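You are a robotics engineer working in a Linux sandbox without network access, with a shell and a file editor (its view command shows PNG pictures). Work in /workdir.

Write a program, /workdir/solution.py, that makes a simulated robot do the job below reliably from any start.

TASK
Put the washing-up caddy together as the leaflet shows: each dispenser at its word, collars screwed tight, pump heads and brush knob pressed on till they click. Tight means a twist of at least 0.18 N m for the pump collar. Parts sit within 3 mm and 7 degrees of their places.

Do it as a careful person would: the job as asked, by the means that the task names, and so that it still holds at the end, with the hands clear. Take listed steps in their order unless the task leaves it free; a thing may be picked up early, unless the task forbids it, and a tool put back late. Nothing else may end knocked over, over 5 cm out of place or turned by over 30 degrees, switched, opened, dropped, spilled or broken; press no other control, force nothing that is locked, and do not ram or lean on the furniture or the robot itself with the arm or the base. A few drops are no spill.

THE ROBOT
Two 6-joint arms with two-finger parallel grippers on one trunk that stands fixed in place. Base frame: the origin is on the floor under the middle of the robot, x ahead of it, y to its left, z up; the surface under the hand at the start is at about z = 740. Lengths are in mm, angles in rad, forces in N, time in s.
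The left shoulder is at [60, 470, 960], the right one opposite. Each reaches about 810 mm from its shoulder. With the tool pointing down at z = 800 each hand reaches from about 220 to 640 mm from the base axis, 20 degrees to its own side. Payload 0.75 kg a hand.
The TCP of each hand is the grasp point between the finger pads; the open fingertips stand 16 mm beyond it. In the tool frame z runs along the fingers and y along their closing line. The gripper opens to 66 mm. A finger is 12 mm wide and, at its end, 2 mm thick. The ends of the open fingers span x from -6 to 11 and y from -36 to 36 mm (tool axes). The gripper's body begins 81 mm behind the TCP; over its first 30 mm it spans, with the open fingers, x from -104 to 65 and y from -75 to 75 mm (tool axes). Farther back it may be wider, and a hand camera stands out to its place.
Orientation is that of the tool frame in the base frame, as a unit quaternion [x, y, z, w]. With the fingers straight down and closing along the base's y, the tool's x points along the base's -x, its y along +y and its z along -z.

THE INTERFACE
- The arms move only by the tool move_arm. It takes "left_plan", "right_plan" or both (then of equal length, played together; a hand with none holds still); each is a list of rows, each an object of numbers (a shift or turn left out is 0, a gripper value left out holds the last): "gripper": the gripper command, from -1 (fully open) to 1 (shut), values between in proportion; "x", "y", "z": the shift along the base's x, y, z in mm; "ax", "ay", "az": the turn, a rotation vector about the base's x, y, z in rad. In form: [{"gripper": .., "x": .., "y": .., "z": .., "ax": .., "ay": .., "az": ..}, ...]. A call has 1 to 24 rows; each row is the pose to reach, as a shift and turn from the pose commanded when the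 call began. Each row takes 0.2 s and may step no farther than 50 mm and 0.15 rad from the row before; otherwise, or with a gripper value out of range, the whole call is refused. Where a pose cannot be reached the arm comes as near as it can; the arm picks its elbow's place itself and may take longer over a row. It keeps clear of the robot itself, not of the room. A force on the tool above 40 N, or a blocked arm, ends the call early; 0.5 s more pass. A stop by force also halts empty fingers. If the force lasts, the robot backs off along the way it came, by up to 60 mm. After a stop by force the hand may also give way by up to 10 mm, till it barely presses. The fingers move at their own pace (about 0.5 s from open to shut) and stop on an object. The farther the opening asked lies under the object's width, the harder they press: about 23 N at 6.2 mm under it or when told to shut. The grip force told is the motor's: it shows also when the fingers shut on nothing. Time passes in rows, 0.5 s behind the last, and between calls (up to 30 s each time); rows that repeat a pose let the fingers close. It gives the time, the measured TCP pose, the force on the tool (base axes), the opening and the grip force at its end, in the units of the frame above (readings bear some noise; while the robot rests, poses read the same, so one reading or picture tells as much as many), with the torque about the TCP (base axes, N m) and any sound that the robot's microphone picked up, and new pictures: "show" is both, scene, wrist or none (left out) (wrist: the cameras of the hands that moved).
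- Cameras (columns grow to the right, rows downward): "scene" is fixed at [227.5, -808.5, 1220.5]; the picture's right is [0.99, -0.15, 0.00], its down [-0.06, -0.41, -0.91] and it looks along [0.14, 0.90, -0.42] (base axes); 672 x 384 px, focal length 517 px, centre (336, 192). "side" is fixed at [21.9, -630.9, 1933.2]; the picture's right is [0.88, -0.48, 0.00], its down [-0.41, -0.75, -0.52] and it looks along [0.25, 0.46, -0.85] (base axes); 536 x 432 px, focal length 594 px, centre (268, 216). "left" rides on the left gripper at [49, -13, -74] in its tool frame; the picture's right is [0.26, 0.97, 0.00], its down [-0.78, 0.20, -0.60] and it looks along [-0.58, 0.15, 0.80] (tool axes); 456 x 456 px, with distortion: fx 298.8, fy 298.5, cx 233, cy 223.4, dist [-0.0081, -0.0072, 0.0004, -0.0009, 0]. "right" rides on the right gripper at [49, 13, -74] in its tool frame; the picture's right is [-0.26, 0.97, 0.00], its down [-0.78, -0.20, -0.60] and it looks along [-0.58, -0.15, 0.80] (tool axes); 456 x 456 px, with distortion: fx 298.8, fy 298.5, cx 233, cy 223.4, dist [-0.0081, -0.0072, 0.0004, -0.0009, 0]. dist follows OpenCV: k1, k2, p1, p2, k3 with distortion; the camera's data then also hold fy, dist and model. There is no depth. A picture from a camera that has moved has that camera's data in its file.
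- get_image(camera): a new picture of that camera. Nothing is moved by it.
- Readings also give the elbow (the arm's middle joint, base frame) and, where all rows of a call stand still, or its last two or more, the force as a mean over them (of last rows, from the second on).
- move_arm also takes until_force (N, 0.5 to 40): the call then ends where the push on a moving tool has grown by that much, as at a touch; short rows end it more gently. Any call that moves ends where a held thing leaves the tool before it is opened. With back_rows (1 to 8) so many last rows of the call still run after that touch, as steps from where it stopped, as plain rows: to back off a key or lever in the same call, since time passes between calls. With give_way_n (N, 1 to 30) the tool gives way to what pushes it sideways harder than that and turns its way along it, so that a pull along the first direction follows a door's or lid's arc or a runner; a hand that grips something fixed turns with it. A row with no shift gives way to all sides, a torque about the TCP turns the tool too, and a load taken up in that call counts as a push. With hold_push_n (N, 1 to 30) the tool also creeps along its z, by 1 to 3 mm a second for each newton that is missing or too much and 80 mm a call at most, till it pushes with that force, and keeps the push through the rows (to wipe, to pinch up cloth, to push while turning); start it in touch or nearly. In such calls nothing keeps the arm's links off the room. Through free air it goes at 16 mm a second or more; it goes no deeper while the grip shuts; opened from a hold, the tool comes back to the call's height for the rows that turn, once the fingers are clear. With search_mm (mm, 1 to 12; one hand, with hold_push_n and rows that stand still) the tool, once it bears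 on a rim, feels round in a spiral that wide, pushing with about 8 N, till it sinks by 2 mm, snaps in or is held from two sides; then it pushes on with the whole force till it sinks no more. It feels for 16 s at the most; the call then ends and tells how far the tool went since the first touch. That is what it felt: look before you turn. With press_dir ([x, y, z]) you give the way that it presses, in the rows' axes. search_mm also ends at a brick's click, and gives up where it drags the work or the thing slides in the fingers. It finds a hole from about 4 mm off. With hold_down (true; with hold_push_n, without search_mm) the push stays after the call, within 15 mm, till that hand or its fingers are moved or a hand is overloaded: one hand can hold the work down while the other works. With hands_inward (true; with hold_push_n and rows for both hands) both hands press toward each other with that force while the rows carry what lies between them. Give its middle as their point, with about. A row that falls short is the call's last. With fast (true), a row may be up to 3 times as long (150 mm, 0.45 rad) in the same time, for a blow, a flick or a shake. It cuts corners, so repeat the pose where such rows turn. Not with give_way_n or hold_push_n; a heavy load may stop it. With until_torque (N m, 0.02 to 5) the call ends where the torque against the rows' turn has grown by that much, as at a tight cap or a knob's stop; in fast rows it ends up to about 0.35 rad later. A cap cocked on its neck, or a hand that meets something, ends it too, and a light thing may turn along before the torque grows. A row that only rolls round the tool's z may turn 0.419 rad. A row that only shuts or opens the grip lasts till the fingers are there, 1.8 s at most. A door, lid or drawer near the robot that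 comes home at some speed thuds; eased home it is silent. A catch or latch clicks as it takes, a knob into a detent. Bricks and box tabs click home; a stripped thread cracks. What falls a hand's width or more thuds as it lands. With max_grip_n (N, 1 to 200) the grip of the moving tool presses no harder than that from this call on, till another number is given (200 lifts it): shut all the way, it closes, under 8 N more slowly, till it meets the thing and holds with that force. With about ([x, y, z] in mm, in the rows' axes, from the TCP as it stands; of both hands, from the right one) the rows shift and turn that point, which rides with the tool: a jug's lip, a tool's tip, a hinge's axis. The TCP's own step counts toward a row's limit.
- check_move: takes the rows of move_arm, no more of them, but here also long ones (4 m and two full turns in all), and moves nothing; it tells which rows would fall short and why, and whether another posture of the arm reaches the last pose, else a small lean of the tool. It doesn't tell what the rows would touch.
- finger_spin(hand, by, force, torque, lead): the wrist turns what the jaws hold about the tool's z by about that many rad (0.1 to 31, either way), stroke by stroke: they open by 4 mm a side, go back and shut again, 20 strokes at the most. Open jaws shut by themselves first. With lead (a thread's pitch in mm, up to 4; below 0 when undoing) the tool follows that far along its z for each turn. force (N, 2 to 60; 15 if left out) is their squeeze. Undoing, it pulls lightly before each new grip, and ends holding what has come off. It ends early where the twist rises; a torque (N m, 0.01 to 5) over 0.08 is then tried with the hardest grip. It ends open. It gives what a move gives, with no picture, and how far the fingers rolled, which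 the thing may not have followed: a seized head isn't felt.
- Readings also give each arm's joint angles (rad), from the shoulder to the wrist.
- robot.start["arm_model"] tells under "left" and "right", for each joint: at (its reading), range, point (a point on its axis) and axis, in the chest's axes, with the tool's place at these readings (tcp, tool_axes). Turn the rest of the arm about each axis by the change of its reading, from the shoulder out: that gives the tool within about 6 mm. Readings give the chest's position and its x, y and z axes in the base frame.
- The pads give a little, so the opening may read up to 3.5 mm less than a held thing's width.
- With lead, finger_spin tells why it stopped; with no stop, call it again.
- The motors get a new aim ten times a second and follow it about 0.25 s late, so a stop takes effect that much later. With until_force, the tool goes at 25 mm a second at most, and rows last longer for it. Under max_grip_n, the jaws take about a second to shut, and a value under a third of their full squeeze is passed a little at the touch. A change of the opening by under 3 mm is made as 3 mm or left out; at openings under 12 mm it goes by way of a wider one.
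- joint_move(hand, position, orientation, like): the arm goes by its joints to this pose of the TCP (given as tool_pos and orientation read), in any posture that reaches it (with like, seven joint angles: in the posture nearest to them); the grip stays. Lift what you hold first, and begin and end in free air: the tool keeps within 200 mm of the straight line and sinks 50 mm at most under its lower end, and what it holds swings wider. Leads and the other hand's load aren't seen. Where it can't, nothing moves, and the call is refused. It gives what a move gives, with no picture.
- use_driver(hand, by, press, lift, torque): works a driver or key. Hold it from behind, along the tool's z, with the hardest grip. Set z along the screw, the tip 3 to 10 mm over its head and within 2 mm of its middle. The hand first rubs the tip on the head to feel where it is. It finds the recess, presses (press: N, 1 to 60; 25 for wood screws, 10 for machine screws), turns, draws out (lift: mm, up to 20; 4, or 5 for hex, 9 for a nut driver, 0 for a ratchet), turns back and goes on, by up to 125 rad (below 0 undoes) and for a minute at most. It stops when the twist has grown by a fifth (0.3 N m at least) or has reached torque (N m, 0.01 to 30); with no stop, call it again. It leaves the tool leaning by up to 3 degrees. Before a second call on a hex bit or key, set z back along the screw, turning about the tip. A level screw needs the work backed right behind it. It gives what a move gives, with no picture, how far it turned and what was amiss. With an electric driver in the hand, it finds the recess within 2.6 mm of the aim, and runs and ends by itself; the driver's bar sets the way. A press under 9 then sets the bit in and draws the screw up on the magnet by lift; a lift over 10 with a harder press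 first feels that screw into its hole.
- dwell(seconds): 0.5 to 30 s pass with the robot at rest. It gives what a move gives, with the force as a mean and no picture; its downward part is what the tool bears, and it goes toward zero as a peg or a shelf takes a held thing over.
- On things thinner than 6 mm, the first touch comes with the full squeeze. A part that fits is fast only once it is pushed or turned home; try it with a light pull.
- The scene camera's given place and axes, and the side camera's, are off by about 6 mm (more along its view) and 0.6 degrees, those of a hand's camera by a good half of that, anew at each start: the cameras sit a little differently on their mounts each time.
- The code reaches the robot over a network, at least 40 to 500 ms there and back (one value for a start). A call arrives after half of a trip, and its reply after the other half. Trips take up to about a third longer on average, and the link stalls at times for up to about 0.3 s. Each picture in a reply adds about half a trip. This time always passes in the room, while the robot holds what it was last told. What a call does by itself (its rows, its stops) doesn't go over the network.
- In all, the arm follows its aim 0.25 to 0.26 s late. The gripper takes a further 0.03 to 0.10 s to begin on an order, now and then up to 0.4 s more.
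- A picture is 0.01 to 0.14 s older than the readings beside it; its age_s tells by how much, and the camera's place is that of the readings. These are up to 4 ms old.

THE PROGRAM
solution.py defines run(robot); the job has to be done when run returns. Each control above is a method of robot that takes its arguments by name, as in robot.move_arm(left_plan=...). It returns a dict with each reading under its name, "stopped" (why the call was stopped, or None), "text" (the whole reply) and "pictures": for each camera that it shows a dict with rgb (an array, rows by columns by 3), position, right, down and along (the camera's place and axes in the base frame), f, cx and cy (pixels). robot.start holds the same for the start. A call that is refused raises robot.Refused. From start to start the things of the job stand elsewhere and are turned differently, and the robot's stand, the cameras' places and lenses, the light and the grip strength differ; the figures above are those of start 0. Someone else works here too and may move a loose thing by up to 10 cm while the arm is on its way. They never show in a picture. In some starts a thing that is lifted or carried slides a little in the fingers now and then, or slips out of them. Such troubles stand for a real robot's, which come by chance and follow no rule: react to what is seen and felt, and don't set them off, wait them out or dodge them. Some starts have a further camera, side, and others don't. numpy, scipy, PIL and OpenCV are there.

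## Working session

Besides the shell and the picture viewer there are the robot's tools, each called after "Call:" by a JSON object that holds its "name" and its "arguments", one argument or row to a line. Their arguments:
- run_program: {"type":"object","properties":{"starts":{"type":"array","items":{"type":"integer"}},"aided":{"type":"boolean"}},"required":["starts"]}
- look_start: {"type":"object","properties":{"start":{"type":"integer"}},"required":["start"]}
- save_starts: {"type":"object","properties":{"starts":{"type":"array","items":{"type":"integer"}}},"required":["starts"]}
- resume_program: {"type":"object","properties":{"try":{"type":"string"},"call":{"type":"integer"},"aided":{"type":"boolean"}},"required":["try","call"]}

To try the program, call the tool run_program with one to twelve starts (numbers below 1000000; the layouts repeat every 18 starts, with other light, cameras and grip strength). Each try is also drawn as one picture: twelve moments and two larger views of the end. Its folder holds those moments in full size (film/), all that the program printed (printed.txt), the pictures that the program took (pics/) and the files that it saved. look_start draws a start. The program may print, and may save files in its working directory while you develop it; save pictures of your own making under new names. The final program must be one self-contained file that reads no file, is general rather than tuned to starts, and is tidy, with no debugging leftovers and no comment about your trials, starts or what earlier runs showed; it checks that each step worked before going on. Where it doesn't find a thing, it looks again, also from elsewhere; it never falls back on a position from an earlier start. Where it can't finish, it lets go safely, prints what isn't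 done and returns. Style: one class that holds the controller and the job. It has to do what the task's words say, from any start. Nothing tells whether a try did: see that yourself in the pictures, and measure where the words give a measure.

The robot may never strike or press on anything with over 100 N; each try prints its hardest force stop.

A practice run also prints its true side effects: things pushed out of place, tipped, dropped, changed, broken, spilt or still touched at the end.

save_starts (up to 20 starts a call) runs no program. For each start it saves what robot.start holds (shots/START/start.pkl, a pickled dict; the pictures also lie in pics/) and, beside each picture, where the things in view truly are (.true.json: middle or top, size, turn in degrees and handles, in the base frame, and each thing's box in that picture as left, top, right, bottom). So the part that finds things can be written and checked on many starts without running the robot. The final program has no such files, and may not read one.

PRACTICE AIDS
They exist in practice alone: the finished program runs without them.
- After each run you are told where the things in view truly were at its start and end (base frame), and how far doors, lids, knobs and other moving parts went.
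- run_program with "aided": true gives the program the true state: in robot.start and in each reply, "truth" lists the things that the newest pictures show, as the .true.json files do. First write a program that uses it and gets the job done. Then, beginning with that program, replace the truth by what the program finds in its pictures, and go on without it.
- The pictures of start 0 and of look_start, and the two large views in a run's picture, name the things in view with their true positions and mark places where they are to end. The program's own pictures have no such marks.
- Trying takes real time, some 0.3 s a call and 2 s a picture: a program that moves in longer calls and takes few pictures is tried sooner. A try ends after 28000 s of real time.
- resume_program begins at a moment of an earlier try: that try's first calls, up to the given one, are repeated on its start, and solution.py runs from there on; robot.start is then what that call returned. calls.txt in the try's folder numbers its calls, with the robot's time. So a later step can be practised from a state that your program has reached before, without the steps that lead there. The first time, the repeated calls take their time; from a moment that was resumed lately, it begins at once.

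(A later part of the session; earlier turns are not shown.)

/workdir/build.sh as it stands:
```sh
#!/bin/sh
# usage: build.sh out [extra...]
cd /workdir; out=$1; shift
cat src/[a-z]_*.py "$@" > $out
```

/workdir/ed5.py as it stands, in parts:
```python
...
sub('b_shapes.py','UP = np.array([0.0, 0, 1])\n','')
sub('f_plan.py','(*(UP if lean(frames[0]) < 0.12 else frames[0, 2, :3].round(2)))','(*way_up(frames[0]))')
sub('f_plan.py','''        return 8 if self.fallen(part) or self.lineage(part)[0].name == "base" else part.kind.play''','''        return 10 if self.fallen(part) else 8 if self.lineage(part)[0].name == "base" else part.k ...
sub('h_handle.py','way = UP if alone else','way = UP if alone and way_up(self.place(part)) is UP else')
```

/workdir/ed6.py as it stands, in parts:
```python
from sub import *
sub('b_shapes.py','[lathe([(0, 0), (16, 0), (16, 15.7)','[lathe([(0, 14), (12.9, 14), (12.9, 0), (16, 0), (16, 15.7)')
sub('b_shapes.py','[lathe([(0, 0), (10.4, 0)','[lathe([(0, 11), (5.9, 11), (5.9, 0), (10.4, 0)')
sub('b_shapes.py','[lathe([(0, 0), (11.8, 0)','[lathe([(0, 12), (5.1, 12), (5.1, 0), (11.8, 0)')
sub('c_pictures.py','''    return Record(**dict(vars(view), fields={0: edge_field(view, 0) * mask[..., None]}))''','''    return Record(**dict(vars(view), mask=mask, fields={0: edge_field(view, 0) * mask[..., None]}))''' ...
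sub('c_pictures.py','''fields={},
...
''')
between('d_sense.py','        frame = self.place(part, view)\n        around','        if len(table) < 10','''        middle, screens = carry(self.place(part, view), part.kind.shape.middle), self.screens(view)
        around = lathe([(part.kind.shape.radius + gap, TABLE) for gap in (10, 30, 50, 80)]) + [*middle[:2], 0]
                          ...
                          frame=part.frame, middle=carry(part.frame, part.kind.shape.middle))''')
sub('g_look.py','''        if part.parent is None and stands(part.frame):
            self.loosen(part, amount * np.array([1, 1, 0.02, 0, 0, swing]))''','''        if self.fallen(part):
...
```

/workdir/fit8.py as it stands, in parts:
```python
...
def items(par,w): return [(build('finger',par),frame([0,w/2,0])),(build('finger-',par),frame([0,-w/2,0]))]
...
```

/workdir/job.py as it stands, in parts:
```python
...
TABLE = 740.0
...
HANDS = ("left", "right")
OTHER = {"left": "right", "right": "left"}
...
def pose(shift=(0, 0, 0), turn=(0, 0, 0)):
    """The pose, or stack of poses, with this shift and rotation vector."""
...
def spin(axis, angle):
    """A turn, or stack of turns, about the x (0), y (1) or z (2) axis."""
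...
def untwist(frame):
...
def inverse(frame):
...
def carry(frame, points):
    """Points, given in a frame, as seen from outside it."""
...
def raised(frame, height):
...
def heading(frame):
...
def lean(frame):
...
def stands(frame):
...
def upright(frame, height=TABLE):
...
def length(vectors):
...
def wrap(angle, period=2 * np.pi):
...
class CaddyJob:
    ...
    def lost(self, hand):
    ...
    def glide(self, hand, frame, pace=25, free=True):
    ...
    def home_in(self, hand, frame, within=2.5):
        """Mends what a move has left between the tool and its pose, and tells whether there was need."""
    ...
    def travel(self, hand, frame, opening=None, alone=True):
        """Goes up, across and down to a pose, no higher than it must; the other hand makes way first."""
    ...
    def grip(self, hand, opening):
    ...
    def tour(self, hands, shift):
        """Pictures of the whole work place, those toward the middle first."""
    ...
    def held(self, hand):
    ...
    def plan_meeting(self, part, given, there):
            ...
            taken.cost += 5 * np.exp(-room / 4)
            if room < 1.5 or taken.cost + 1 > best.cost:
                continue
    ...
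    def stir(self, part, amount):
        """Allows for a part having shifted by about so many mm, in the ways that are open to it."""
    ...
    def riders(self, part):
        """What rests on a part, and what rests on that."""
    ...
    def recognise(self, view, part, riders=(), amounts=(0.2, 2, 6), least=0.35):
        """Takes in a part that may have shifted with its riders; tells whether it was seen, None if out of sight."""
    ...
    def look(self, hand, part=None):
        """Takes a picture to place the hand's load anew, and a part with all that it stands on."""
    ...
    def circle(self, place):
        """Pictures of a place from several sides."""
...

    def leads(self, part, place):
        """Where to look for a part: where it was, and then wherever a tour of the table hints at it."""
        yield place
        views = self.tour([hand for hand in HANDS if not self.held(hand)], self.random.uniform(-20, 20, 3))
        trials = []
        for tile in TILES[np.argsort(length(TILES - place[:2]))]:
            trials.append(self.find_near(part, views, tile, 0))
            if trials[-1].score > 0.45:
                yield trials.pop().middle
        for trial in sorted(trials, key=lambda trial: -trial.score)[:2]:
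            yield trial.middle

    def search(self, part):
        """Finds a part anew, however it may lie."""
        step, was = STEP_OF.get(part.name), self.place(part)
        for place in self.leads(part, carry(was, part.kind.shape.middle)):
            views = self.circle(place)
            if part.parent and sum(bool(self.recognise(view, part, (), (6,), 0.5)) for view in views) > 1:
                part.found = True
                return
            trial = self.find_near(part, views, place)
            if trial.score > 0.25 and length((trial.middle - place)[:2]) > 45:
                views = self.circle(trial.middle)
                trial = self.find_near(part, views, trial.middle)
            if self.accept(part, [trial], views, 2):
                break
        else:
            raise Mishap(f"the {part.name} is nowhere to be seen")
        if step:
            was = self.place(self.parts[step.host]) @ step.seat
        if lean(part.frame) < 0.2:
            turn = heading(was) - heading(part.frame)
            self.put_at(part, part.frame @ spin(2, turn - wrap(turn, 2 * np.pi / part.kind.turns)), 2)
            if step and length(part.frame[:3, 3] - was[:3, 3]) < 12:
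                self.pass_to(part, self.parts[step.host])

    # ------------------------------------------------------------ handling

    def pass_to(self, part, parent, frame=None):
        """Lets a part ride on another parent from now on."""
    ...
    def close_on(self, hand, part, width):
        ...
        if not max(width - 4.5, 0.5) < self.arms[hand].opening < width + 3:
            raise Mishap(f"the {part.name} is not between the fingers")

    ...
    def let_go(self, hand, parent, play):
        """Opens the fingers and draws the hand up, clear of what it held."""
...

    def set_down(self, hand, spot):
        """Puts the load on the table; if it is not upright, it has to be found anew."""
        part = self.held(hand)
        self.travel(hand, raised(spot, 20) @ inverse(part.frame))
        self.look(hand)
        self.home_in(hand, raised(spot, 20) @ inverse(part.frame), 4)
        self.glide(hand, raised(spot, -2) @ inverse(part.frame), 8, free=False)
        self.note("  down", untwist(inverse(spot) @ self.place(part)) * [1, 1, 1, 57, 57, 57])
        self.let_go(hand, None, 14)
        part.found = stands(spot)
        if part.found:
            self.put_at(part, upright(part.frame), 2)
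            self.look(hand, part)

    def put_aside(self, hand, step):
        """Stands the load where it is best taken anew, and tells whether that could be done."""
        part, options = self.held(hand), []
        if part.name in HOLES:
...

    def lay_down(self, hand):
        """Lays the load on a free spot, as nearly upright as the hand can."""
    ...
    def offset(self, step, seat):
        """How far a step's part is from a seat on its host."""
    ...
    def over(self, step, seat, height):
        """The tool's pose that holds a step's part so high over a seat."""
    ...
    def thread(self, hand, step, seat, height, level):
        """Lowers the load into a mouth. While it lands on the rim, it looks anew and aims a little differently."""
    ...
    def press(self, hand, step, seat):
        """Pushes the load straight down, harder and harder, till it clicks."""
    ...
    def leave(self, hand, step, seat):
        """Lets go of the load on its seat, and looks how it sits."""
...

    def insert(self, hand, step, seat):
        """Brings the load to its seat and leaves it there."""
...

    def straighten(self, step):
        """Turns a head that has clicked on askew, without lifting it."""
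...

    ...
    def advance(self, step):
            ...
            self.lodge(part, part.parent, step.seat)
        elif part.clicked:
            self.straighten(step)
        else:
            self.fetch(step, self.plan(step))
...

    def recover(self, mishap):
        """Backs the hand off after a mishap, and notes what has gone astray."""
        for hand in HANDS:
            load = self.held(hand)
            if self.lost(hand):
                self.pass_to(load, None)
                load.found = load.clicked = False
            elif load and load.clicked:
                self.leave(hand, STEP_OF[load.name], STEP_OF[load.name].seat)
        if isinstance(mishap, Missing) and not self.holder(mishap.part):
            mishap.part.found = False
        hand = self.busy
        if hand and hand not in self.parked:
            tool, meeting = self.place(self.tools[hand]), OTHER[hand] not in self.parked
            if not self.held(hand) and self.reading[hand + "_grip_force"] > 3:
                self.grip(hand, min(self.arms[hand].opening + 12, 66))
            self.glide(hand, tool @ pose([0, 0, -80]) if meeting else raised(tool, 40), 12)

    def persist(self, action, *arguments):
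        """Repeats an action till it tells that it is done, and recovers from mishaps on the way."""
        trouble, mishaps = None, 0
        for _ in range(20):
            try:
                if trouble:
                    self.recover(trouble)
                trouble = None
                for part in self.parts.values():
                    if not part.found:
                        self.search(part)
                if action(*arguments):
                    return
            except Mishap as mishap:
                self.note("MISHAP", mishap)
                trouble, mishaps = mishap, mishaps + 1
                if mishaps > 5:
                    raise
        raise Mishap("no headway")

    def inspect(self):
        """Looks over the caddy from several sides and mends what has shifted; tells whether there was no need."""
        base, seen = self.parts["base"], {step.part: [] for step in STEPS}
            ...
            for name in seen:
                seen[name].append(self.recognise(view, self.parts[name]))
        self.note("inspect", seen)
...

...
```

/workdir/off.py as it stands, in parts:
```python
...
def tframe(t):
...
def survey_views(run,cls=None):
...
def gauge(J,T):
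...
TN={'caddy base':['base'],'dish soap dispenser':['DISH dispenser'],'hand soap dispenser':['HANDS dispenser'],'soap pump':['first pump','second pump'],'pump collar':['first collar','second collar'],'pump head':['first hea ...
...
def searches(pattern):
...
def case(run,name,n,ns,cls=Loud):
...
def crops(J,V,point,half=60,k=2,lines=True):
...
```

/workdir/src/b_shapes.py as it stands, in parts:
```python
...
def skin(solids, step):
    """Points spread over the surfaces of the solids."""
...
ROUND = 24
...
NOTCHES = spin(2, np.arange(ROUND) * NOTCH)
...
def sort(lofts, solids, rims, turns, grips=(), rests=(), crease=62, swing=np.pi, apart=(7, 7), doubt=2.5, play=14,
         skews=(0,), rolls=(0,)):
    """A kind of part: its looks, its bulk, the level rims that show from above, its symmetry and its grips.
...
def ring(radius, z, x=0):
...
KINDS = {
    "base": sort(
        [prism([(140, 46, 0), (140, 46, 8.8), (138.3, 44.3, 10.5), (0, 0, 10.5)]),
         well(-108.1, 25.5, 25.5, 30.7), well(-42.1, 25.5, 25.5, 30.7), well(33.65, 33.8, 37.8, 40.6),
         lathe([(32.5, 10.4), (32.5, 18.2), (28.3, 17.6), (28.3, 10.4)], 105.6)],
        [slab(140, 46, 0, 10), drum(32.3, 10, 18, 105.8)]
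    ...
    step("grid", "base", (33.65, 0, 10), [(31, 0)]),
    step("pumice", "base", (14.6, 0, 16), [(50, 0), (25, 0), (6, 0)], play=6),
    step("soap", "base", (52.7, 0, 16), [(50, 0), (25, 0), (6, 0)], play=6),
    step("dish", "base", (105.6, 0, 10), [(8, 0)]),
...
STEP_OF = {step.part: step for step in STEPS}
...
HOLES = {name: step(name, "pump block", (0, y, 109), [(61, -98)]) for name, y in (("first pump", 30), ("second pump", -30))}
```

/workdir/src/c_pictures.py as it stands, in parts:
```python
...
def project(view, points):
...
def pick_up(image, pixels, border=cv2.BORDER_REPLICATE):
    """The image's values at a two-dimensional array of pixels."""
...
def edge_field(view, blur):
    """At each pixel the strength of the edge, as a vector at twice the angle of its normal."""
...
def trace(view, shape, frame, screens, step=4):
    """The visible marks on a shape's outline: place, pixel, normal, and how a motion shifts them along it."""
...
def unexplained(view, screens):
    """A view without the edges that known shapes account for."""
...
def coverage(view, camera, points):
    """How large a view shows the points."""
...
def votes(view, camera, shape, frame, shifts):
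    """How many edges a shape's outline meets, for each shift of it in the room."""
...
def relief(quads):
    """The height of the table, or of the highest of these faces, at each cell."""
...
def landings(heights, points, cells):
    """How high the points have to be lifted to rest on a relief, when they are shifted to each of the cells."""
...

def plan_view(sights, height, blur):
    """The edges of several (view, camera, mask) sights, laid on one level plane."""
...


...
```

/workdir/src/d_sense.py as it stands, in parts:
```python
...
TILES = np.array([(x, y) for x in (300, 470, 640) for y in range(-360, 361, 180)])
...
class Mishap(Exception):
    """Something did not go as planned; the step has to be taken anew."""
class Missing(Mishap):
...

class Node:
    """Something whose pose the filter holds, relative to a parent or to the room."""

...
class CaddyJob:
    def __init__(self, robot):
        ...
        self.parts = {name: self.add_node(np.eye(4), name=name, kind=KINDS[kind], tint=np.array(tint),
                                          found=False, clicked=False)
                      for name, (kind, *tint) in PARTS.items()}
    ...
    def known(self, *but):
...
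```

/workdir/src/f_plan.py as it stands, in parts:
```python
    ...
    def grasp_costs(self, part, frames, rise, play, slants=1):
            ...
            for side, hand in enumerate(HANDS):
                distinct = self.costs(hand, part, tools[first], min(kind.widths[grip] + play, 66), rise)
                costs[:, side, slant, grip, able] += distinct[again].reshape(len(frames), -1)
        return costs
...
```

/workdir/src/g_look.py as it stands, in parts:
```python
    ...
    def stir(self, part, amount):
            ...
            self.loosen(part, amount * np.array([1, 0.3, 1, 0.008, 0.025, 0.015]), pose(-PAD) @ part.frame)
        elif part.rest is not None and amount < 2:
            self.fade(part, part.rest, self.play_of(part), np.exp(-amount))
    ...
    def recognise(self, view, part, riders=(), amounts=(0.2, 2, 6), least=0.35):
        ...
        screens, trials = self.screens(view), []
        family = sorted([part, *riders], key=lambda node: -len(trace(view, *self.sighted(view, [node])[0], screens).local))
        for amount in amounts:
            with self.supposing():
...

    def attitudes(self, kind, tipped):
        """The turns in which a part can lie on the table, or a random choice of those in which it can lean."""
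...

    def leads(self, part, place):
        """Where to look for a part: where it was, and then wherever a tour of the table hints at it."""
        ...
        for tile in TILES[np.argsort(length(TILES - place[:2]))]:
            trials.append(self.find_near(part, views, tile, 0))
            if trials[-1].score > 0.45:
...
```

```bash
cd /workdir && cp -r src src_old_f && cat sub.py && cat > ed7.py <<'E'
from sub import *
# clicked parts are rigid on their host
sub('g_look.py','''        elif part.rest is not None and amount < 2:''','''        elif part.clicked:
            self.loosen(part, amount * np.array([0, 0, 0, 0, 0, swing]))
        elif part.rest is not None and amount < 2:''')
sub('g_look.py','''        family = sorted([part, *riders], key=lambda node: -len(trace(view, *self.sighted(view, [node])[0], screens).local))
''','''        family = [node for node in self.parts.values() if node in (part, *riders) or node.clicked and node.parent is part]
        family.sort(key=lambda node: -len(trace(view, *self.sighted(view, [node])[0], screens).local))
''')
# search rounds
between('g_look.py','    def attitudes(','    def leads(','''    def attitudes(self, kind, rests, leaning):
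        """The turns in which a part can lie in these rests, or a random choice of those in which it can lean."""
        if leaning:
            rests = rests[self.random.integers(len(rests), size=500 if kind.turns == ROUND else 900)]
            rests = rests + self.random.uniform(-1, 1, rests.shape) * [0.8 * (kind.turns < ROUND), 0]
            rests[:, 1] = np.arccos(self.random.uniform(-1 * (kind is not KINDS["bar"]), 1, len(rests)))
            yaws = self.random.uniform(-np.pi, np.pi, len(rests))
        else:
            counts = [1 if kind.turns == ROUND and np.sin(tip) < 0.01 else int(1.4 * kind.shape.radius) for _, tip in rests]
            yaws = np.concatenate([np.arange(count) * 2 * np.pi / count for count in counts])
            rests = np.repeat(rests, counts, 0)
        return spin(2, yaws) @ spin(1, rests[:, 1]) @ spin(2, rests[:, 0])

    def guesses(self, part, views, place):
        """Poses round a place that best explain the edges in the views: standing, lying, and leaning on something."""
        kind, shape, bulk = part.kind, part.kind.shape, skin(part.kind.solids, 7)
        heights = relief(np.concatenate([carry(self.place(other), other.kind.shape.quads)
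                                         for other in self.known() if not self.holder(other)]))
        cells = np.mgrid[-129:130:3, -129:130:3].reshape(2, -1).T
        cells = cells[length(cells) < 130] + place[:2]
        floor = np.c_[cells, np.full(len(cells), TABLE + 15)]
        sights = [(view, self.place(self.cameras[view.hand], view)) for view in views]
        sights = sorted(sights, key=lambda sight: -coverage(*sight, floor))[:5]
        edges = sum(pick_up(cv2.GaussianBlur(length(edge_field(view, 0)), (0, 0), shape.radius / 2),
                            project(view, carry(inverse(camera), floor))[None], cv2.BORDER_CONSTANT)[0]
                    for view, camera in sights)
        cells = cells[edges >= np.median(edges)]
        promise = np.zeros(len(cells))
        for rests, leaning in [(kind.rests[:1], False), (kind.rests[1:], False), (kind.rests, True)][:3 if kind.widths else 1]:
            if leaning:
                propped = landings(cv2.dilate(heights, np.ones((9, 9))), ring(shape.radius - 8, 0), cells) > TABLE + 3
                cells = cells[np.argsort(-promise * propped)[:min(propped.sum(), 900)]]
            guesses = []
            for attitude in self.attitudes(kind, rests, leaning) @ pose(-shape.middle) if len(cells) else []:
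                middles = np.c_[cells, landings(heights, carry(attitude, bulk), cells)]
                anchor = np.r_[place[:2], np.median(middles[:, 2])]
                scores = sum(votes(*sight, shape, pose(anchor) @ attitude, middles - anchor) for sight in sights)
                promise = promise if leaning else np.maximum(promise, scores)
                for _ in range(3):
                    best = middles[scores.argmax()]
                    guesses.append((scores.max(), pose(best) @ attitude))
                    scores[length(middles - best) < 20] = -np.inf
            guesses = [frame for _, frame in sorted(guesses, key=lambda guess: -guess[0])]
            yield distinct(guesses, kind, 18 if leaning else 10)

    def find_near(self, part, views, place, thorough=True):
        """The best trial of the ways in which a part may have come to rest round a place."""
        views = [unexplained(view, self.screens(view)) for view in views]
        seats = [self.place(self.parts[step.host]) @ raised(step.seat, 3) @ turn
                 for step in (STEP_OF.get(part.name), HOLES.get(part.name)) if step and part.upset
                 for turn in NOTCHES[:ROUND // part.kind.turns:2]]
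        trials = [self.judge(part, seat, views, 4) for seat in seats if length(seat[:2, 3] - place[:2]) < 130]
        for frames, enough in zip(self.guesses(part, views, place), (0.6 if part.upset else 0.33, 0.6 * thorough, 0)):
            trials += [self.judge(part, frame, views, 3) for frame in frames]
            best = max(trials, key=lambda trial: trial.merit * (1.15 if lean(trial.frame) < 0.1 else 1))
            if best.score >= enough:
                break
        self.note("  trials", part.name, [(round(float(t.score), 2), int(t.merit), int(57.3 * lean(t.frame))) for t in sorted(trials, key=lambda t: -t.merit)[:5]], best.middle)
        return best

''')
sub('g_look.py','self.find_near(part, views, tile, 0)','self.find_near(part, views, tile, False)')
sub('c_pictures.py','def plan_view(','''def distinct(frames, kind, count):
    """The first few of these poses in which a kind of part looks different."""
    corners, chosen = skin(kind.solids, 30), []
    for frame in frames:
        points = carry(frame, corners)
        if all(length(points[:, None] - carry(other, corners)).min(1).max() > 5 for other in chosen):
            chosen.append(frame)
        if len(chosen) == count:
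            break
    return chosen


def plan_view(''')
sub('d_sense.py','found=False, clicked=False)','found=False, upset=False, clicked=False)')
sub('f_plan.py','''                distinct = self.costs(hand, part, tools[first], min(kind.widths[grip] + play, 66), rise)
                costs[:, side, slant, grip, able] += distinct[again]''','''                each = self.costs(hand, part, tools[first], min(kind.widths[grip] + play, 66), rise)
                costs[:, side, slant, grip, able] += each[again]''')
E
python ed7.py && cat > t31.py <<'E'
from off import *
from multiprocessing import Pool
class Q(CaddyJob):
    out=''
    def note(s,*w): s.out+=' '.join(map(str,w))
def one(s):
    J,V,part,place,T=case(*s,cls=Q); t=time.time(); part.upset=not (s[0].endswith('start9') and s[2]==322); b=J.find_near(part,V,place)
    return f'{S.index(s)} {s[0][-7:]} {s[2]} {J.out} {b.frame[:3,2]} d={length((b.middle-place)[:2]):.0f} T={[tuple(map(int,x)) for x in T]} {time.time()-t:.0f}s'
S=searches(sys.argv[1])
for o in Pool(2).imap(one,[S[i] for i in eval(sys.argv[2])] if sys.argv[2:] else S): print(o,flush=True)
E
export OMP_NUM_THREADS=1 OPENBLAS_NUM_THREADS=1; time timeout 560 python t31.py '031*' "[0,1,4,5,6,11,12,13,14,15,16,17,18,19,20,21]"
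```

```text
def sub(f,a,b):
    f='/workdir/src/'+f if '/' not in f else f
    s=open(f).read(); assert s.count(a)==1,(f,a[:70],s.count(a)); open(f,'w').write(s.replace(a,b))
def between(f,a,z,b):
    f='/workdir/src/'+f if '/' not in f else f
    s=open(f).read(); assert s.count(a)==1,(f,a,s.count(a)); i=s.index(a); j=s.index(z,i+1) if z else len(s); open(f,'w').write(s[:i]+b+s[j:])
0 _start1 78   trials HANDS dispenser [(0.36, 75, 91), (0.36, 74, 91), (0.33, 62, 90), (0.31, 58, 89), (0.31, 57, 89)] [401.31 322.26 768.1 ] [ 0.13 -0.99 -0.02] d=94 T=[(400, 336, 765, 90)] 99s
1 _start1 227   trials first collar [(0.29, 25, 69), (0.27, 19, 117), (0.25, 11, 113), (0.24, 11, 83), (0.21, 5, 94)] [384.53 228.46 763.38] [ 0.93 -0.    0.36] d=33 T=[(286, 386, 748, 0), (277, 317, 748, 0)] 28s
4 _start1 352   trials grid [(0.47, 359, 0), (0.33, 173, 7), (0.29, 150, 6), (0.25, 71, 90), (0.24, 70, 90)] [549.17 278.36 768.35] [ 0. -0.  1.] d=80 T=[(548, 274, 768, 0)] 119s
5 _start1 438   trials soap [(0.71, 179, 89), (0.71, 179, 90), (0.7, 176, 89), (0.69, 173, 89), (0.35, 52, 90)] [483.52 -71.16 751.54] [-0.17 -0.99  0.01] d=41 T=[(480, -75, 752, 90)] 20s
6 _start1 597   trials knob [(0.03, -35, 0), (0.05, -38, 60), (0.04, -38, 109), (0.05, -40, 48), (0.04, -40, 42)] [434.82 149.66 767.39] [ 0.87 -0.01  0.49] d=125 T=[(831, -665, 756, 90)] 44s
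11 _start4 104   trials first pump [(0.3, 42, 0), (0.23, 13, 100), (0.22, 10, 84), (0.21, 7, 88), (0.21, 6, 0)] [523.51  79.31 827.95] [-0. -0.  1.] d=5 T=[(525, 80, 828, 0), (494, -334, 819, 0)] 40s
12 _start4 192   trials second collar [(0.47, 54, 0), (0.33, 29, 176), (0.32, 26, 179), (0.32, 25, 178), (0.29, 23, 78)] [390.31 -89.14 748.51] [-0. -0.  1.] d=124 T=[(525, 79, 862, 0), (393, -89, 748, 0)] 21s
13 _start4 362   trials grid [(0.63, 537, 0), (0.63, 533, 0), (0.63, 527, 0), (0.63, 522, 0), (0.62, 519, 0)] [373.71  34.73 767.97] [0. 0. 1.] d=25 T=[(376, 34, 768, 0)] 23s
14 _start4 586   trials dish [(0.5, 129, 26), (0.5, 127, 26), (0.49, 126, 26), (0.49, 124, 26), (0.49, 122, 26)] [ 496.13 -183.98  763.29] [-0.12 -0.42  0.9 ] d=32 T=[(498, -183, 763, 27)] 27s
15 _start9 137   trials first pump [(0.16, -12, 110), (0.16, -13, 101), (0.14, -18, 0), (0.14, -20, 81), (0.13, -21, 85)] [449.76  88.39 774.51] [ 0.39  0.86 -0.34] d=75 T=[(453, 369, 749, 85), (551, -263, 819, 0)] 52s
16 _start9 289   trials second collar [(0.32, 25, 170), (0.31, 21, 0), (0.3, 21, 89), (0.29, 20, 104), (0.29, 20, 83)] [385.24 -31.37 748.17] [-0.03  0.16 -0.99] d=102 T=[(516, 119, 862, 0), (388, -35, 748, 180)] 17s
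17 _start9 322   trials first head [(0.36, 21, 0), (0.36, 20, 0), (0.29, 12, 0), (0.27, 9, 0), (0.24, 6, 0)] [389.01  71.33 749.97] [ 0. -0.  1.] d=100 T=[] 4s
18 _start9 403   trials first head [(0.38, 41, 85), (0.37, 39, 85), (0.37, 39, 85), (0.36, 38, 85), (0.28, 20, 86)] [ 328.95 -103.81  746.66] [0.14 0.99 0.08] d=56 T=[] 23s
19 _start9 531   trials grid [(0.47, 293, 92), (0.46, 278, 92), (0.45, 273, 92), (0.45, 272, 92), (0.45, 265, 92)] [463.89 157.89 777.5 ] [-0.35 -0.94 -0.04] d=41 T=[] 157s
20 _start9 666   trials soap [(0.36, 37, 1), (0.16, -8, 0), (0.17, -9, 57), (0.16, -11, 0), (0.14, -13, 0)] [492.97 -36.27 782.72] [0.01 0.02 1.  ] d=2 T=[] 68s
21 _start9 729   trials dish [(0.53, 132, 0), (0.52, 127, 0), (0.52, 127, 1), (0.52, 127, 0), (0.52, 126, 1)] [401.93 -90.53 753.03] [-0.02 -0.    1.  ] d=39 T=[] 34s
real	7m3.598s
user	12m47.308s
sys	0m17.215s
```

```bash
cd /workdir && cat > ed8.py <<'E'
from sub import *
between('g_look.py','    def attitudes(','    def find_near(','''    def attitudes(self, kind, rest):
        """The turns in which a part can lie in one of its rests; without one, some in which it can lean."""
        if rest is None:
            rests = kind.rests[self.random.integers(len(kind.rests), size=500 if kind.turns == ROUND else 900)]
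            spins = rests[:, 0] + self.random.uniform(-0.8, 0.8, len(rests)) * (kind.turns < ROUND)
            tips = np.arccos(self.random.uniform(-1 * (kind is not KINDS["bar"]), 1, len(rests)))
            return spin(2, self.random.uniform(-np.pi, np.pi, len(rests))) @ spin(1, tips) @ spin(2, spins)
        turns = kind.turns if np.sin(rest[1]) < 0.01 else 1
        count = 1 if turns == ROUND else int(1.4 * kind.shape.radius / turns)
        return spin(2, np.arange(count) * 2 * np.pi / turns / count) @ spin(1, rest[1]) @ spin(2, rest[0])

    def guesses(self, part, views, place):
        """Poses round a place that best explain the edges in the views: for each rest, and leaning on something."""
        kind, shape, bulk = part.kind, part.kind.shape, skin(part.kind.solids, 7)
        heights = relief(np.concatenate([carry(self.place(other), other.kind.shape.quads)
                                         for other in self.known() if not self.holder(other)]))
        cells = np.mgrid[-129:130:3, -129:130:3].reshape(2, -1).T
        cells = cells[length(cells) < 130] + place[:2]
        floor = np.c_[cells, np.full(len(cells), TABLE + 15)]
        sights = [(view, self.place(self.cameras[view.hand], view)) for view in views]
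        sights = sorted(sights, key=lambda sight: -coverage(*sight, floor))[:5]
        edges = sum(pick_up(cv2.GaussianBlur(length(edge_field(view, 0)), (0, 0), shape.radius / 2),
                            project(view, carry(inverse(camera), floor))[None], cv2.BORDER_CONSTANT)[0]
                    for view, camera in sights)
        cells = cells[edges >= np.median(edges)]
        promise = np.zeros(len(cells))
        for rest in [*kind.rests, None][:None if kind.widths else 1]:
            if rest is None:
                propped = landings(cv2.dilate(heights, np.ones((9, 9))), ring(shape.radius - 8, 0), cells) > TABLE + 3
                cells = cells[np.argsort(-promise * propped)[:np.clip(propped.sum(), 1, 900)]]
            guesses = []
            for attitude in self.attitudes(kind, rest) @ pose(-shape.middle):
                middles = np.c_[cells, landings(heights, carry(attitude, bulk), cells)]
                anchor = np.r_[place[:2], np.median(middles[:, 2])]
                scores = sum(votes(*sight, shape, pose(anchor) @ attitude, middles - anchor) for sight in sights)
                promise = promise if rest is None else np.maximum(promise, scores)
                for _ in range(3):
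                    guesses.append((scores.max(), pose(middles[scores.argmax()]) @ attitude))
                    scores[length(middles - middles[scores.argmax()]) < 20] = -np.inf
            guesses = [frame for _, frame in sorted(guesses, key=lambda guess: -guess[0])]
            yield distinct(guesses, kind, 14 if rest is None else 7)

''')
sub('g_look.py','''        for frames, enough in zip(self.guesses(part, views, place), (0.6 if part.upset else 0.33, 0.6 * thorough, 0)):
''','''        bars = [0.6 if part.upset else 0.33] + [1] * (len(part.kind.rests) - 2) + [0.6 * thorough, 0]
        for frames, enough in zip(self.guesses(part, views, place), bars):
''')
E
python ed8.py; cat > t32.py <<'E'
from off import *
S=searches('031*')
J,V,part,place,T=case(*S[0]); part.upset=True
Vu=[unexplained(v,J.screens(v)) for v in V]
g=J.guesses(part,Vu,place); next(g); G=next(g)
for f in G:
    t=J.judge(part,f,Vu,3); print(carry(f,part.kind.shape.middle),f[:3,2],'->',t.middle,t.frame[:3,2],round(t.score,2),int(t.merit))
best=max((J.judge(part,f,Vu,3) for f in G[:2]),key=lambda t:t.merit)
J.put_at(part,best.frame,1)
cv2.imwrite('v/a.png',np.hstack(crops(J,V,best.middle,90,2))[...,::-1])
E
export OMP_NUM_THREADS=1 OPENBLAS_NUM_THREADS=1; time python t32.py
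```

```text
[405.34 309.04 765.  ] [ 0.17 -0.99  0.  ] -> [405.25 307.82 766.68] [ 0.13 -0.99  0.01] 0.32 59
[405.34 309.04 765.  ] [ 0.02 -1.    0.  ] -> [403.85 321.83 766.16] [ 0.13 -0.99  0.01] 0.5 141
[399.34 309.04 772.75] [-0.06  1.    0.  ] -> [404.96 307.12 766.22] [-0.12  0.99 -0.06] 0.28 37
[393.34 309.04 765.  ] [1.   0.07 0.  ] -> [393.34 309.04 765.  ] [1.   0.07 0.  ] 0.22 10
[378.34 306.04 765.  ] [-0.98 -0.18  0.  ] -> [378.34 306.04 765.  ] [-0.98 -0.18  0.  ] 0.21 9
[399.34 309.04 774.95] [-0.2   0.98  0.  ] -> [403.15 308.04 769.31] [-0.14  0.99 -0.01] 0.27 33
[375.34 309.04 765.  ] [-1.   -0.04  0.  ] -> [375.34 309.04 765.  ] [-1.   -0.04  0.  ] 0.2 2
real	0m24.315s
user	0m22.971s
sys	0m1.323s
```

```bash
cd /workdir && cat > ed9.py <<'E'
from sub import *
sub('d_sense.py','''class Node:''','''class Gone(Mishap):
    """A part is not to be found at all."""


class Node:''')
between('g_look.py','    def leads(',None,'''    def leads(self, part, place):
        """Where to look for a part: where it was, and then wherever a tour of the table hints at it."""
        yield place
        for _ in range(2):
            views = self.tour([hand for hand in HANDS if not self.held(hand)], self.random.uniform(-20, 20, 3))
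            trials = []
            for tile in TILES[np.argsort(length(TILES - place[:2]))]:
                trials.append(self.find_near(part, views, tile, False))
                if trials[-1].score > 0.42:
                    yield trials.pop().middle
            for trial in sorted(trials, key=lambda trial: -trial.score)[:3]:
                yield trial.middle
            part.upset = True

    def search(self, part):
        """Finds a part anew, however it may lie."""
        step, was = STEP_OF.get(part.name), self.place(part)
        for place in self.leads(part, carry(was, part.kind.shape.middle)):
            views = self.circle(place)
            if part.parent and sum(bool(self.recognise(view, part, (), (6,), 0.5)) for view in views) > 1:
                part.found = True
                return
            trial = self.find_near(part, views, place)
            if trial.score > 0.25 and length((trial.middle - place)[:2]) > 35:
                views = self.circle(trial.middle)
                trial = self.find_near(part, views, trial.middle)
            if self.accept(part, [trial], views, 2):
                break
        else:
            raise Gone(f"the {part.name} is nowhere to be seen")
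        if step:
            was = self.place(self.parts[step.host]) @ step.seat
        if lean(part.frame) < 0.2:
            turn = heading(was) - heading(part.frame)
            self.put_at(part, part.frame @ spin(2, turn - wrap(turn, 2 * np.pi / part.kind.turns)), 2)
            if step and length(part.frame[:3, 3] - was[:3, 3]) < 12:
                self.pass_to(part, self.parts[step.host])
''')
sub('h_handle.py','''            raise Mishap(f"the {part.name} is not between the fingers")''','''            part.upset = True
            raise Missing(part)''')
sub('f_plan.py','if room < 1.5 or','if room < 2.5 or')
between('h_handle.py','    def set_down(','    def put_aside(','''    def set_down(self, hand, spot):
        """Puts the load on the table; if it is not upright, it has to be found anew."""
        part = self.held(hand)
        self.travel(hand, raised(spot, 20) @ inverse(part.frame))
        with suppress(Missing):
            self.look(hand)
        self.home_in(hand, raised(spot, 20) @ inverse(part.frame), 4)
        with suppress(Mishap):
            self.glide(hand, raised(spot, -2) @ inverse(part.frame), 8, free=False)
        self.note("  down", untwist(inverse(spot) @ self.place(part)) * [1, 1, 1, 57, 57, 57])
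        self.let_go(hand, None, 14)
        part.found, part.upset = stands(spot), part.upset or not stands(spot)
        if part.found:
            self.put_at(part, upright(part.frame), 2)
            self.look(hand, part)

''')
between('h_handle.py','    def insert(','    def straighten(','''    def centre(self, hand, step, seat):
        """Sets down a load that has room in its seat, anew till it stands in the middle."""
        for _ in range(4):
            self.thread(hand, step, seat, 5, 0)
            self.look(hand, self.parts[step.host])
            self.note("  centred", self.offset(step, seat) * [1, 1, 1, 57, 57, 57])
            if length(self.offset(step, seat)[:2]) < 1.6:
                break

    def insert(self, hand, step, seat):
        """Brings the load to its seat and leaves it there."""
        part, host = self.parts[step.part], self.parts[step.host]
        for node in self.lineage(host):
            self.stir(node, 1)
        self.travel(hand, self.over(step, seat, step.mouths[0][0] + 30))
        self.look(hand, host)
        for mouth in step.mouths:
            self.thread(hand, step, seat, *mouth)
        if step.finish == "centre":
            self.centre(hand, step, seat)
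        else:
            self.glide(hand, self.over(step, seat, -3), 8, free=False)
            self.note("  seated", self.offset(step, seat) * [1, 1, 1, 57, 57, 57])
            if step.finish == "press":
                self.press(hand, step, seat)
            else:
                self.look(hand, host)
                self.note("  seen", self.offset(step, seat) * [1, 1, 1, 57, 57, 57])
        if self.offset(step, seat)[2] > 4 and not part.clicked:
            raise Mishap(f"the {part.name} does not go down")
        self.leave(hand, step, seat)

''')
sub('b_shapes.py','''(14.6, 0, 16), [(50, 0), (25, 0), (6, 0)], play=6)''','''(14.8, 0, 16), [(50, 0), (25, 0)], "centre", 6)''')
sub('b_shapes.py','''(52.7, 0, 16), [(50, 0), (25, 0), (6, 0)], play=6)''','''(52.5, 0, 16), [(50, 0), (25, 0)], "centre", 6)''')
between('h_handle.py','    def recover(','    def inspect(','''    def recover(self, mishap):
        """Backs the hand off after a mishap, and notes what has gone astray."""
        missing = mishap.part if isinstance(mishap, Missing) else None
        for hand in HANDS:
            load = self.held(hand)
            if self.lost(hand):
                self.pass_to(load, None)
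                load.found, load.clicked, load.upset = False, False, True
            elif load and load.clicked:
                self.leave(hand, STEP_OF[load.name], STEP_OF[load.name].seat)
        if missing and not self.holder(missing):
            missing.found = False
        hand = self.busy
        if hand and hand not in self.parked:
            tool, meeting = self.place(self.tools[hand]), OTHER[hand] not in self.parked
            if not self.held(hand) and self.reading[hand + "_grip_force"] > 3:
                self.grip(hand, min(self.arms[hand].opening + 12, 66))
            self.glide(hand, tool @ pose([0, 0, -80]) if meeting else raised(tool, 40), 12)

    def start_over(self, hand):
        """Lays down a load that may lie otherwise in the fingers than is believed, so as to find it anew."""
        part = self.held(hand)
        self.lay_down(hand)
        self.pass_to(part, None)
        part.found, part.upset = False, True

    def persist(self, action, *arguments):
        """Repeats an action till it tells that it is done, and recovers from mishaps on the way."""
        trouble, mishaps = None, 0
        for _ in range(30):
            try:
                if trouble:
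                    self.recover(trouble)
                    for hand in HANDS:
                        if self.held(hand) and (self.held(hand).upset or mishaps > 3):
                            self.start_over(hand)
                trouble = None
                for part in self.parts.values():
                    if not part.found:
                        self.search(part)
                if action(*arguments):
                    return
            except Mishap as mishap:
                self.note("MISHAP", mishap)
                trouble, mishaps = mishap, mishaps + 1
                if mishaps > 7 or isinstance(mishap, Gone):
                    raise
        raise Mishap("no headway")

''')
sub('h_handle.py','''seen[name].append(self.recognise(view, self.parts[name]))''','''seen[name].append(self.recognise(view, self.parts[name], self.riders(self.parts[name])))''')
E
python ed9.py && ./build.sh job.py && python -c "import job" && cat x4.py xc.py | head -60; cat res.py
```

```text
def experiment(J):
    try:
        if not RESUME:
            J.survey(); J.checkpoint('survey')
        if not J.done:
            J.persist(J.make_room); J.checkpoint('room')
        for step in STEPS:
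            if step.part not in J.done:
                J.persist(J.advance, step); J.checkpoint(step.part)
        J.persist(J.inspect); J.checkpoint('inspect')
    except Mishap as m:
        print('Gave up:', m); log('GAVE UP', m)
    J.withdraw()
    J.report()

# usage: python res.py extra.py RUN:CALL ...  -> solution.py that resumes at any of these
import sys,os,pickle,zlib,base64,glob
out={}
for a in sys.argv[2:]:
    run,call=a.split(':')
    f=[p for d in('ck','st') for p in glob.glob(f'runs/{run}/{d}/{call}.pkl')][0]
    s=run.split('start')[1]
    first=next(L for L in (pickle.load(open(p,'rb'))[0] for p in sorted(glob.glob(f'runs/*_start{s}/log.pkl'),reverse=True)) if L['clock']<0.5)
    first={k:v for k,v in first.items() if k!='truth'}
    first['pictures']={c:{k:v for k,v in p.items() if k!='rgb'} for c,p in first['pictures'].items()}
    clock=[r for r in pickle.load(open(f'runs/{run}/log.pkl','rb')) if r['n']==int(call)][0]['clock']
    out[round(clock,1)]=(base64.b64encode(open(f,'rb').read()),base64.b64encode(zlib.compress(pickle.dumps(first))))
open('_resume.py','w').write(f"RESUME = {out!r}\n")
os.system(f'./build.sh solution.py dev.py _resume.py xc.py {sys.argv[1]}')
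```

```bash
cd /workdir && python - <<'E'
from sub import *
sub('g_look.py','''            best = max(trials, key=lambda trial: trial.merit * (1.15 if lean(trial.frame) < 0.1 else 1))''','''            best = max(trials, key=lambda trial: trial.merit * (bonus if lean(trial.frame) < 0.1 else 1))''')
sub('g_look.py','''        bars = [0.6 if part.upset else 0.33] + [1] * (len(part.kind.rests) - 2) + [0.6 * thorough, 0]
''','''        bonus, least = (1.15, 0.6) if part.upset else (2, 0.33)
        bars = [least] + [1] * (len(part.kind.rests) - 2) + [0.6 * thorough, 0]
''')
E
cat t1*.py | grep -n "survey_views" | head -3; cat > t33.py <<'E'
from off import *
from multiprocessing import Pool
class Q(CaddyJob):
    def note(s,*w): s.out.append(w)
def one(run):
    J,V,T=survey_views(run,Q); J.out=[]; t=time.time(); ok=J.take_stock(V); G=gauge(J,T); errs={}
    for n,p in J.parts.items():
        ts=[tframe(t)[:3,3] for t in T if n in TN.get(t['name'],[])]
        if ts and p.found: errs[n]=min(length(carry(G,J.place(p)[:3,3])-t) for t in ts)
    w=max(errs,key=errs.get)
    return f'{run} {ok} n={len(J.out)} worst {w} {errs[w]:.1f} low {sorted(J.out,key=lambda w:w[1])[:3]} {time.time()-t:.0f}s'
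for o in Pool(2).imap(one,[r.split('/')[1] for r in sorted(glob.glob(sys.argv[1]))]): print(o,flush=True)
E
export OMP_NUM_THREADS=1 OPENBLAS_NUM_THREADS=1; time timeout 570 python t33.py 'runs/030_*'
```

```text
69:    J,V,T=survey_views(run); o=run
030_start20 True n=15 worst first pump 1.1 low [('second collar', 0.44), ('first collar', 0.47), ('DISH dispenser', 0.48)] 40s
030_start22 True n=15 worst DISH dispenser 1.3 low [('DISH dispenser', 0.43), ('second collar', 0.44), ('first collar', 0.47)] 37s
030_start24 True n=15 worst pump block 2.0 low [('DISH dispenser', 0.43), ('second collar', 0.43), ('grid', 0.44)] 41s
030_start26 True n=15 worst grid 3.2 low [('DISH dispenser', 0.4), ('grid', 0.41), ('first collar', 0.41)] 52s
030_start27 True n=15 worst soap 1.6 low [('second collar', 0.44), ('DISH dispenser', 0.45), ('first collar', 0.46)] 43s
030_start28 True n=15 worst DISH dispenser 3.0 low [('DISH dispenser', 0.37), ('pumice', 0.42), ('second collar', 0.5)] 47s
030_start29 True n=15 worst pumice 2.0 low [('DISH dispenser', 0.42), ('first collar', 0.44), ('second collar', 0.44)] 40s
030_start31 True n=15 worst second head 1.0 low [('pump block', 0.35), ('DISH dispenser', 0.47), ('first collar', 0.48)] 39s
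030_start32 True n=15 worst pumice 2.3 low [('DISH dispenser', 0.49), ('second collar', 0.49), ('leaflet', 0.52)] 34s
030_start33 True n=15 worst pumice 1.2 low [('DISH dispenser', 0.45), ('first collar', 0.46), ('second collar', 0.46)] 34s
030_start34 True n=15 worst second pump 1.4 low [('DISH dispenser', 0.41), ('leaflet', 0.45), ('HANDS dispenser', 0.49)] 47s
030_start35 True n=15 worst grid 0.9 low [('second collar', 0.41), ('DISH dispenser', 0.45), ('pumice', 0.47)] 35s
real	4m30.031s
user	8m34.271s
sys	0m7.488s
```

```bash
cd /workdir && ./build.sh solution.py dev.py xc.py x4.py && python -c "import ast;ast.parse(open('solution.py').read())"
```

```text
(no output)
```

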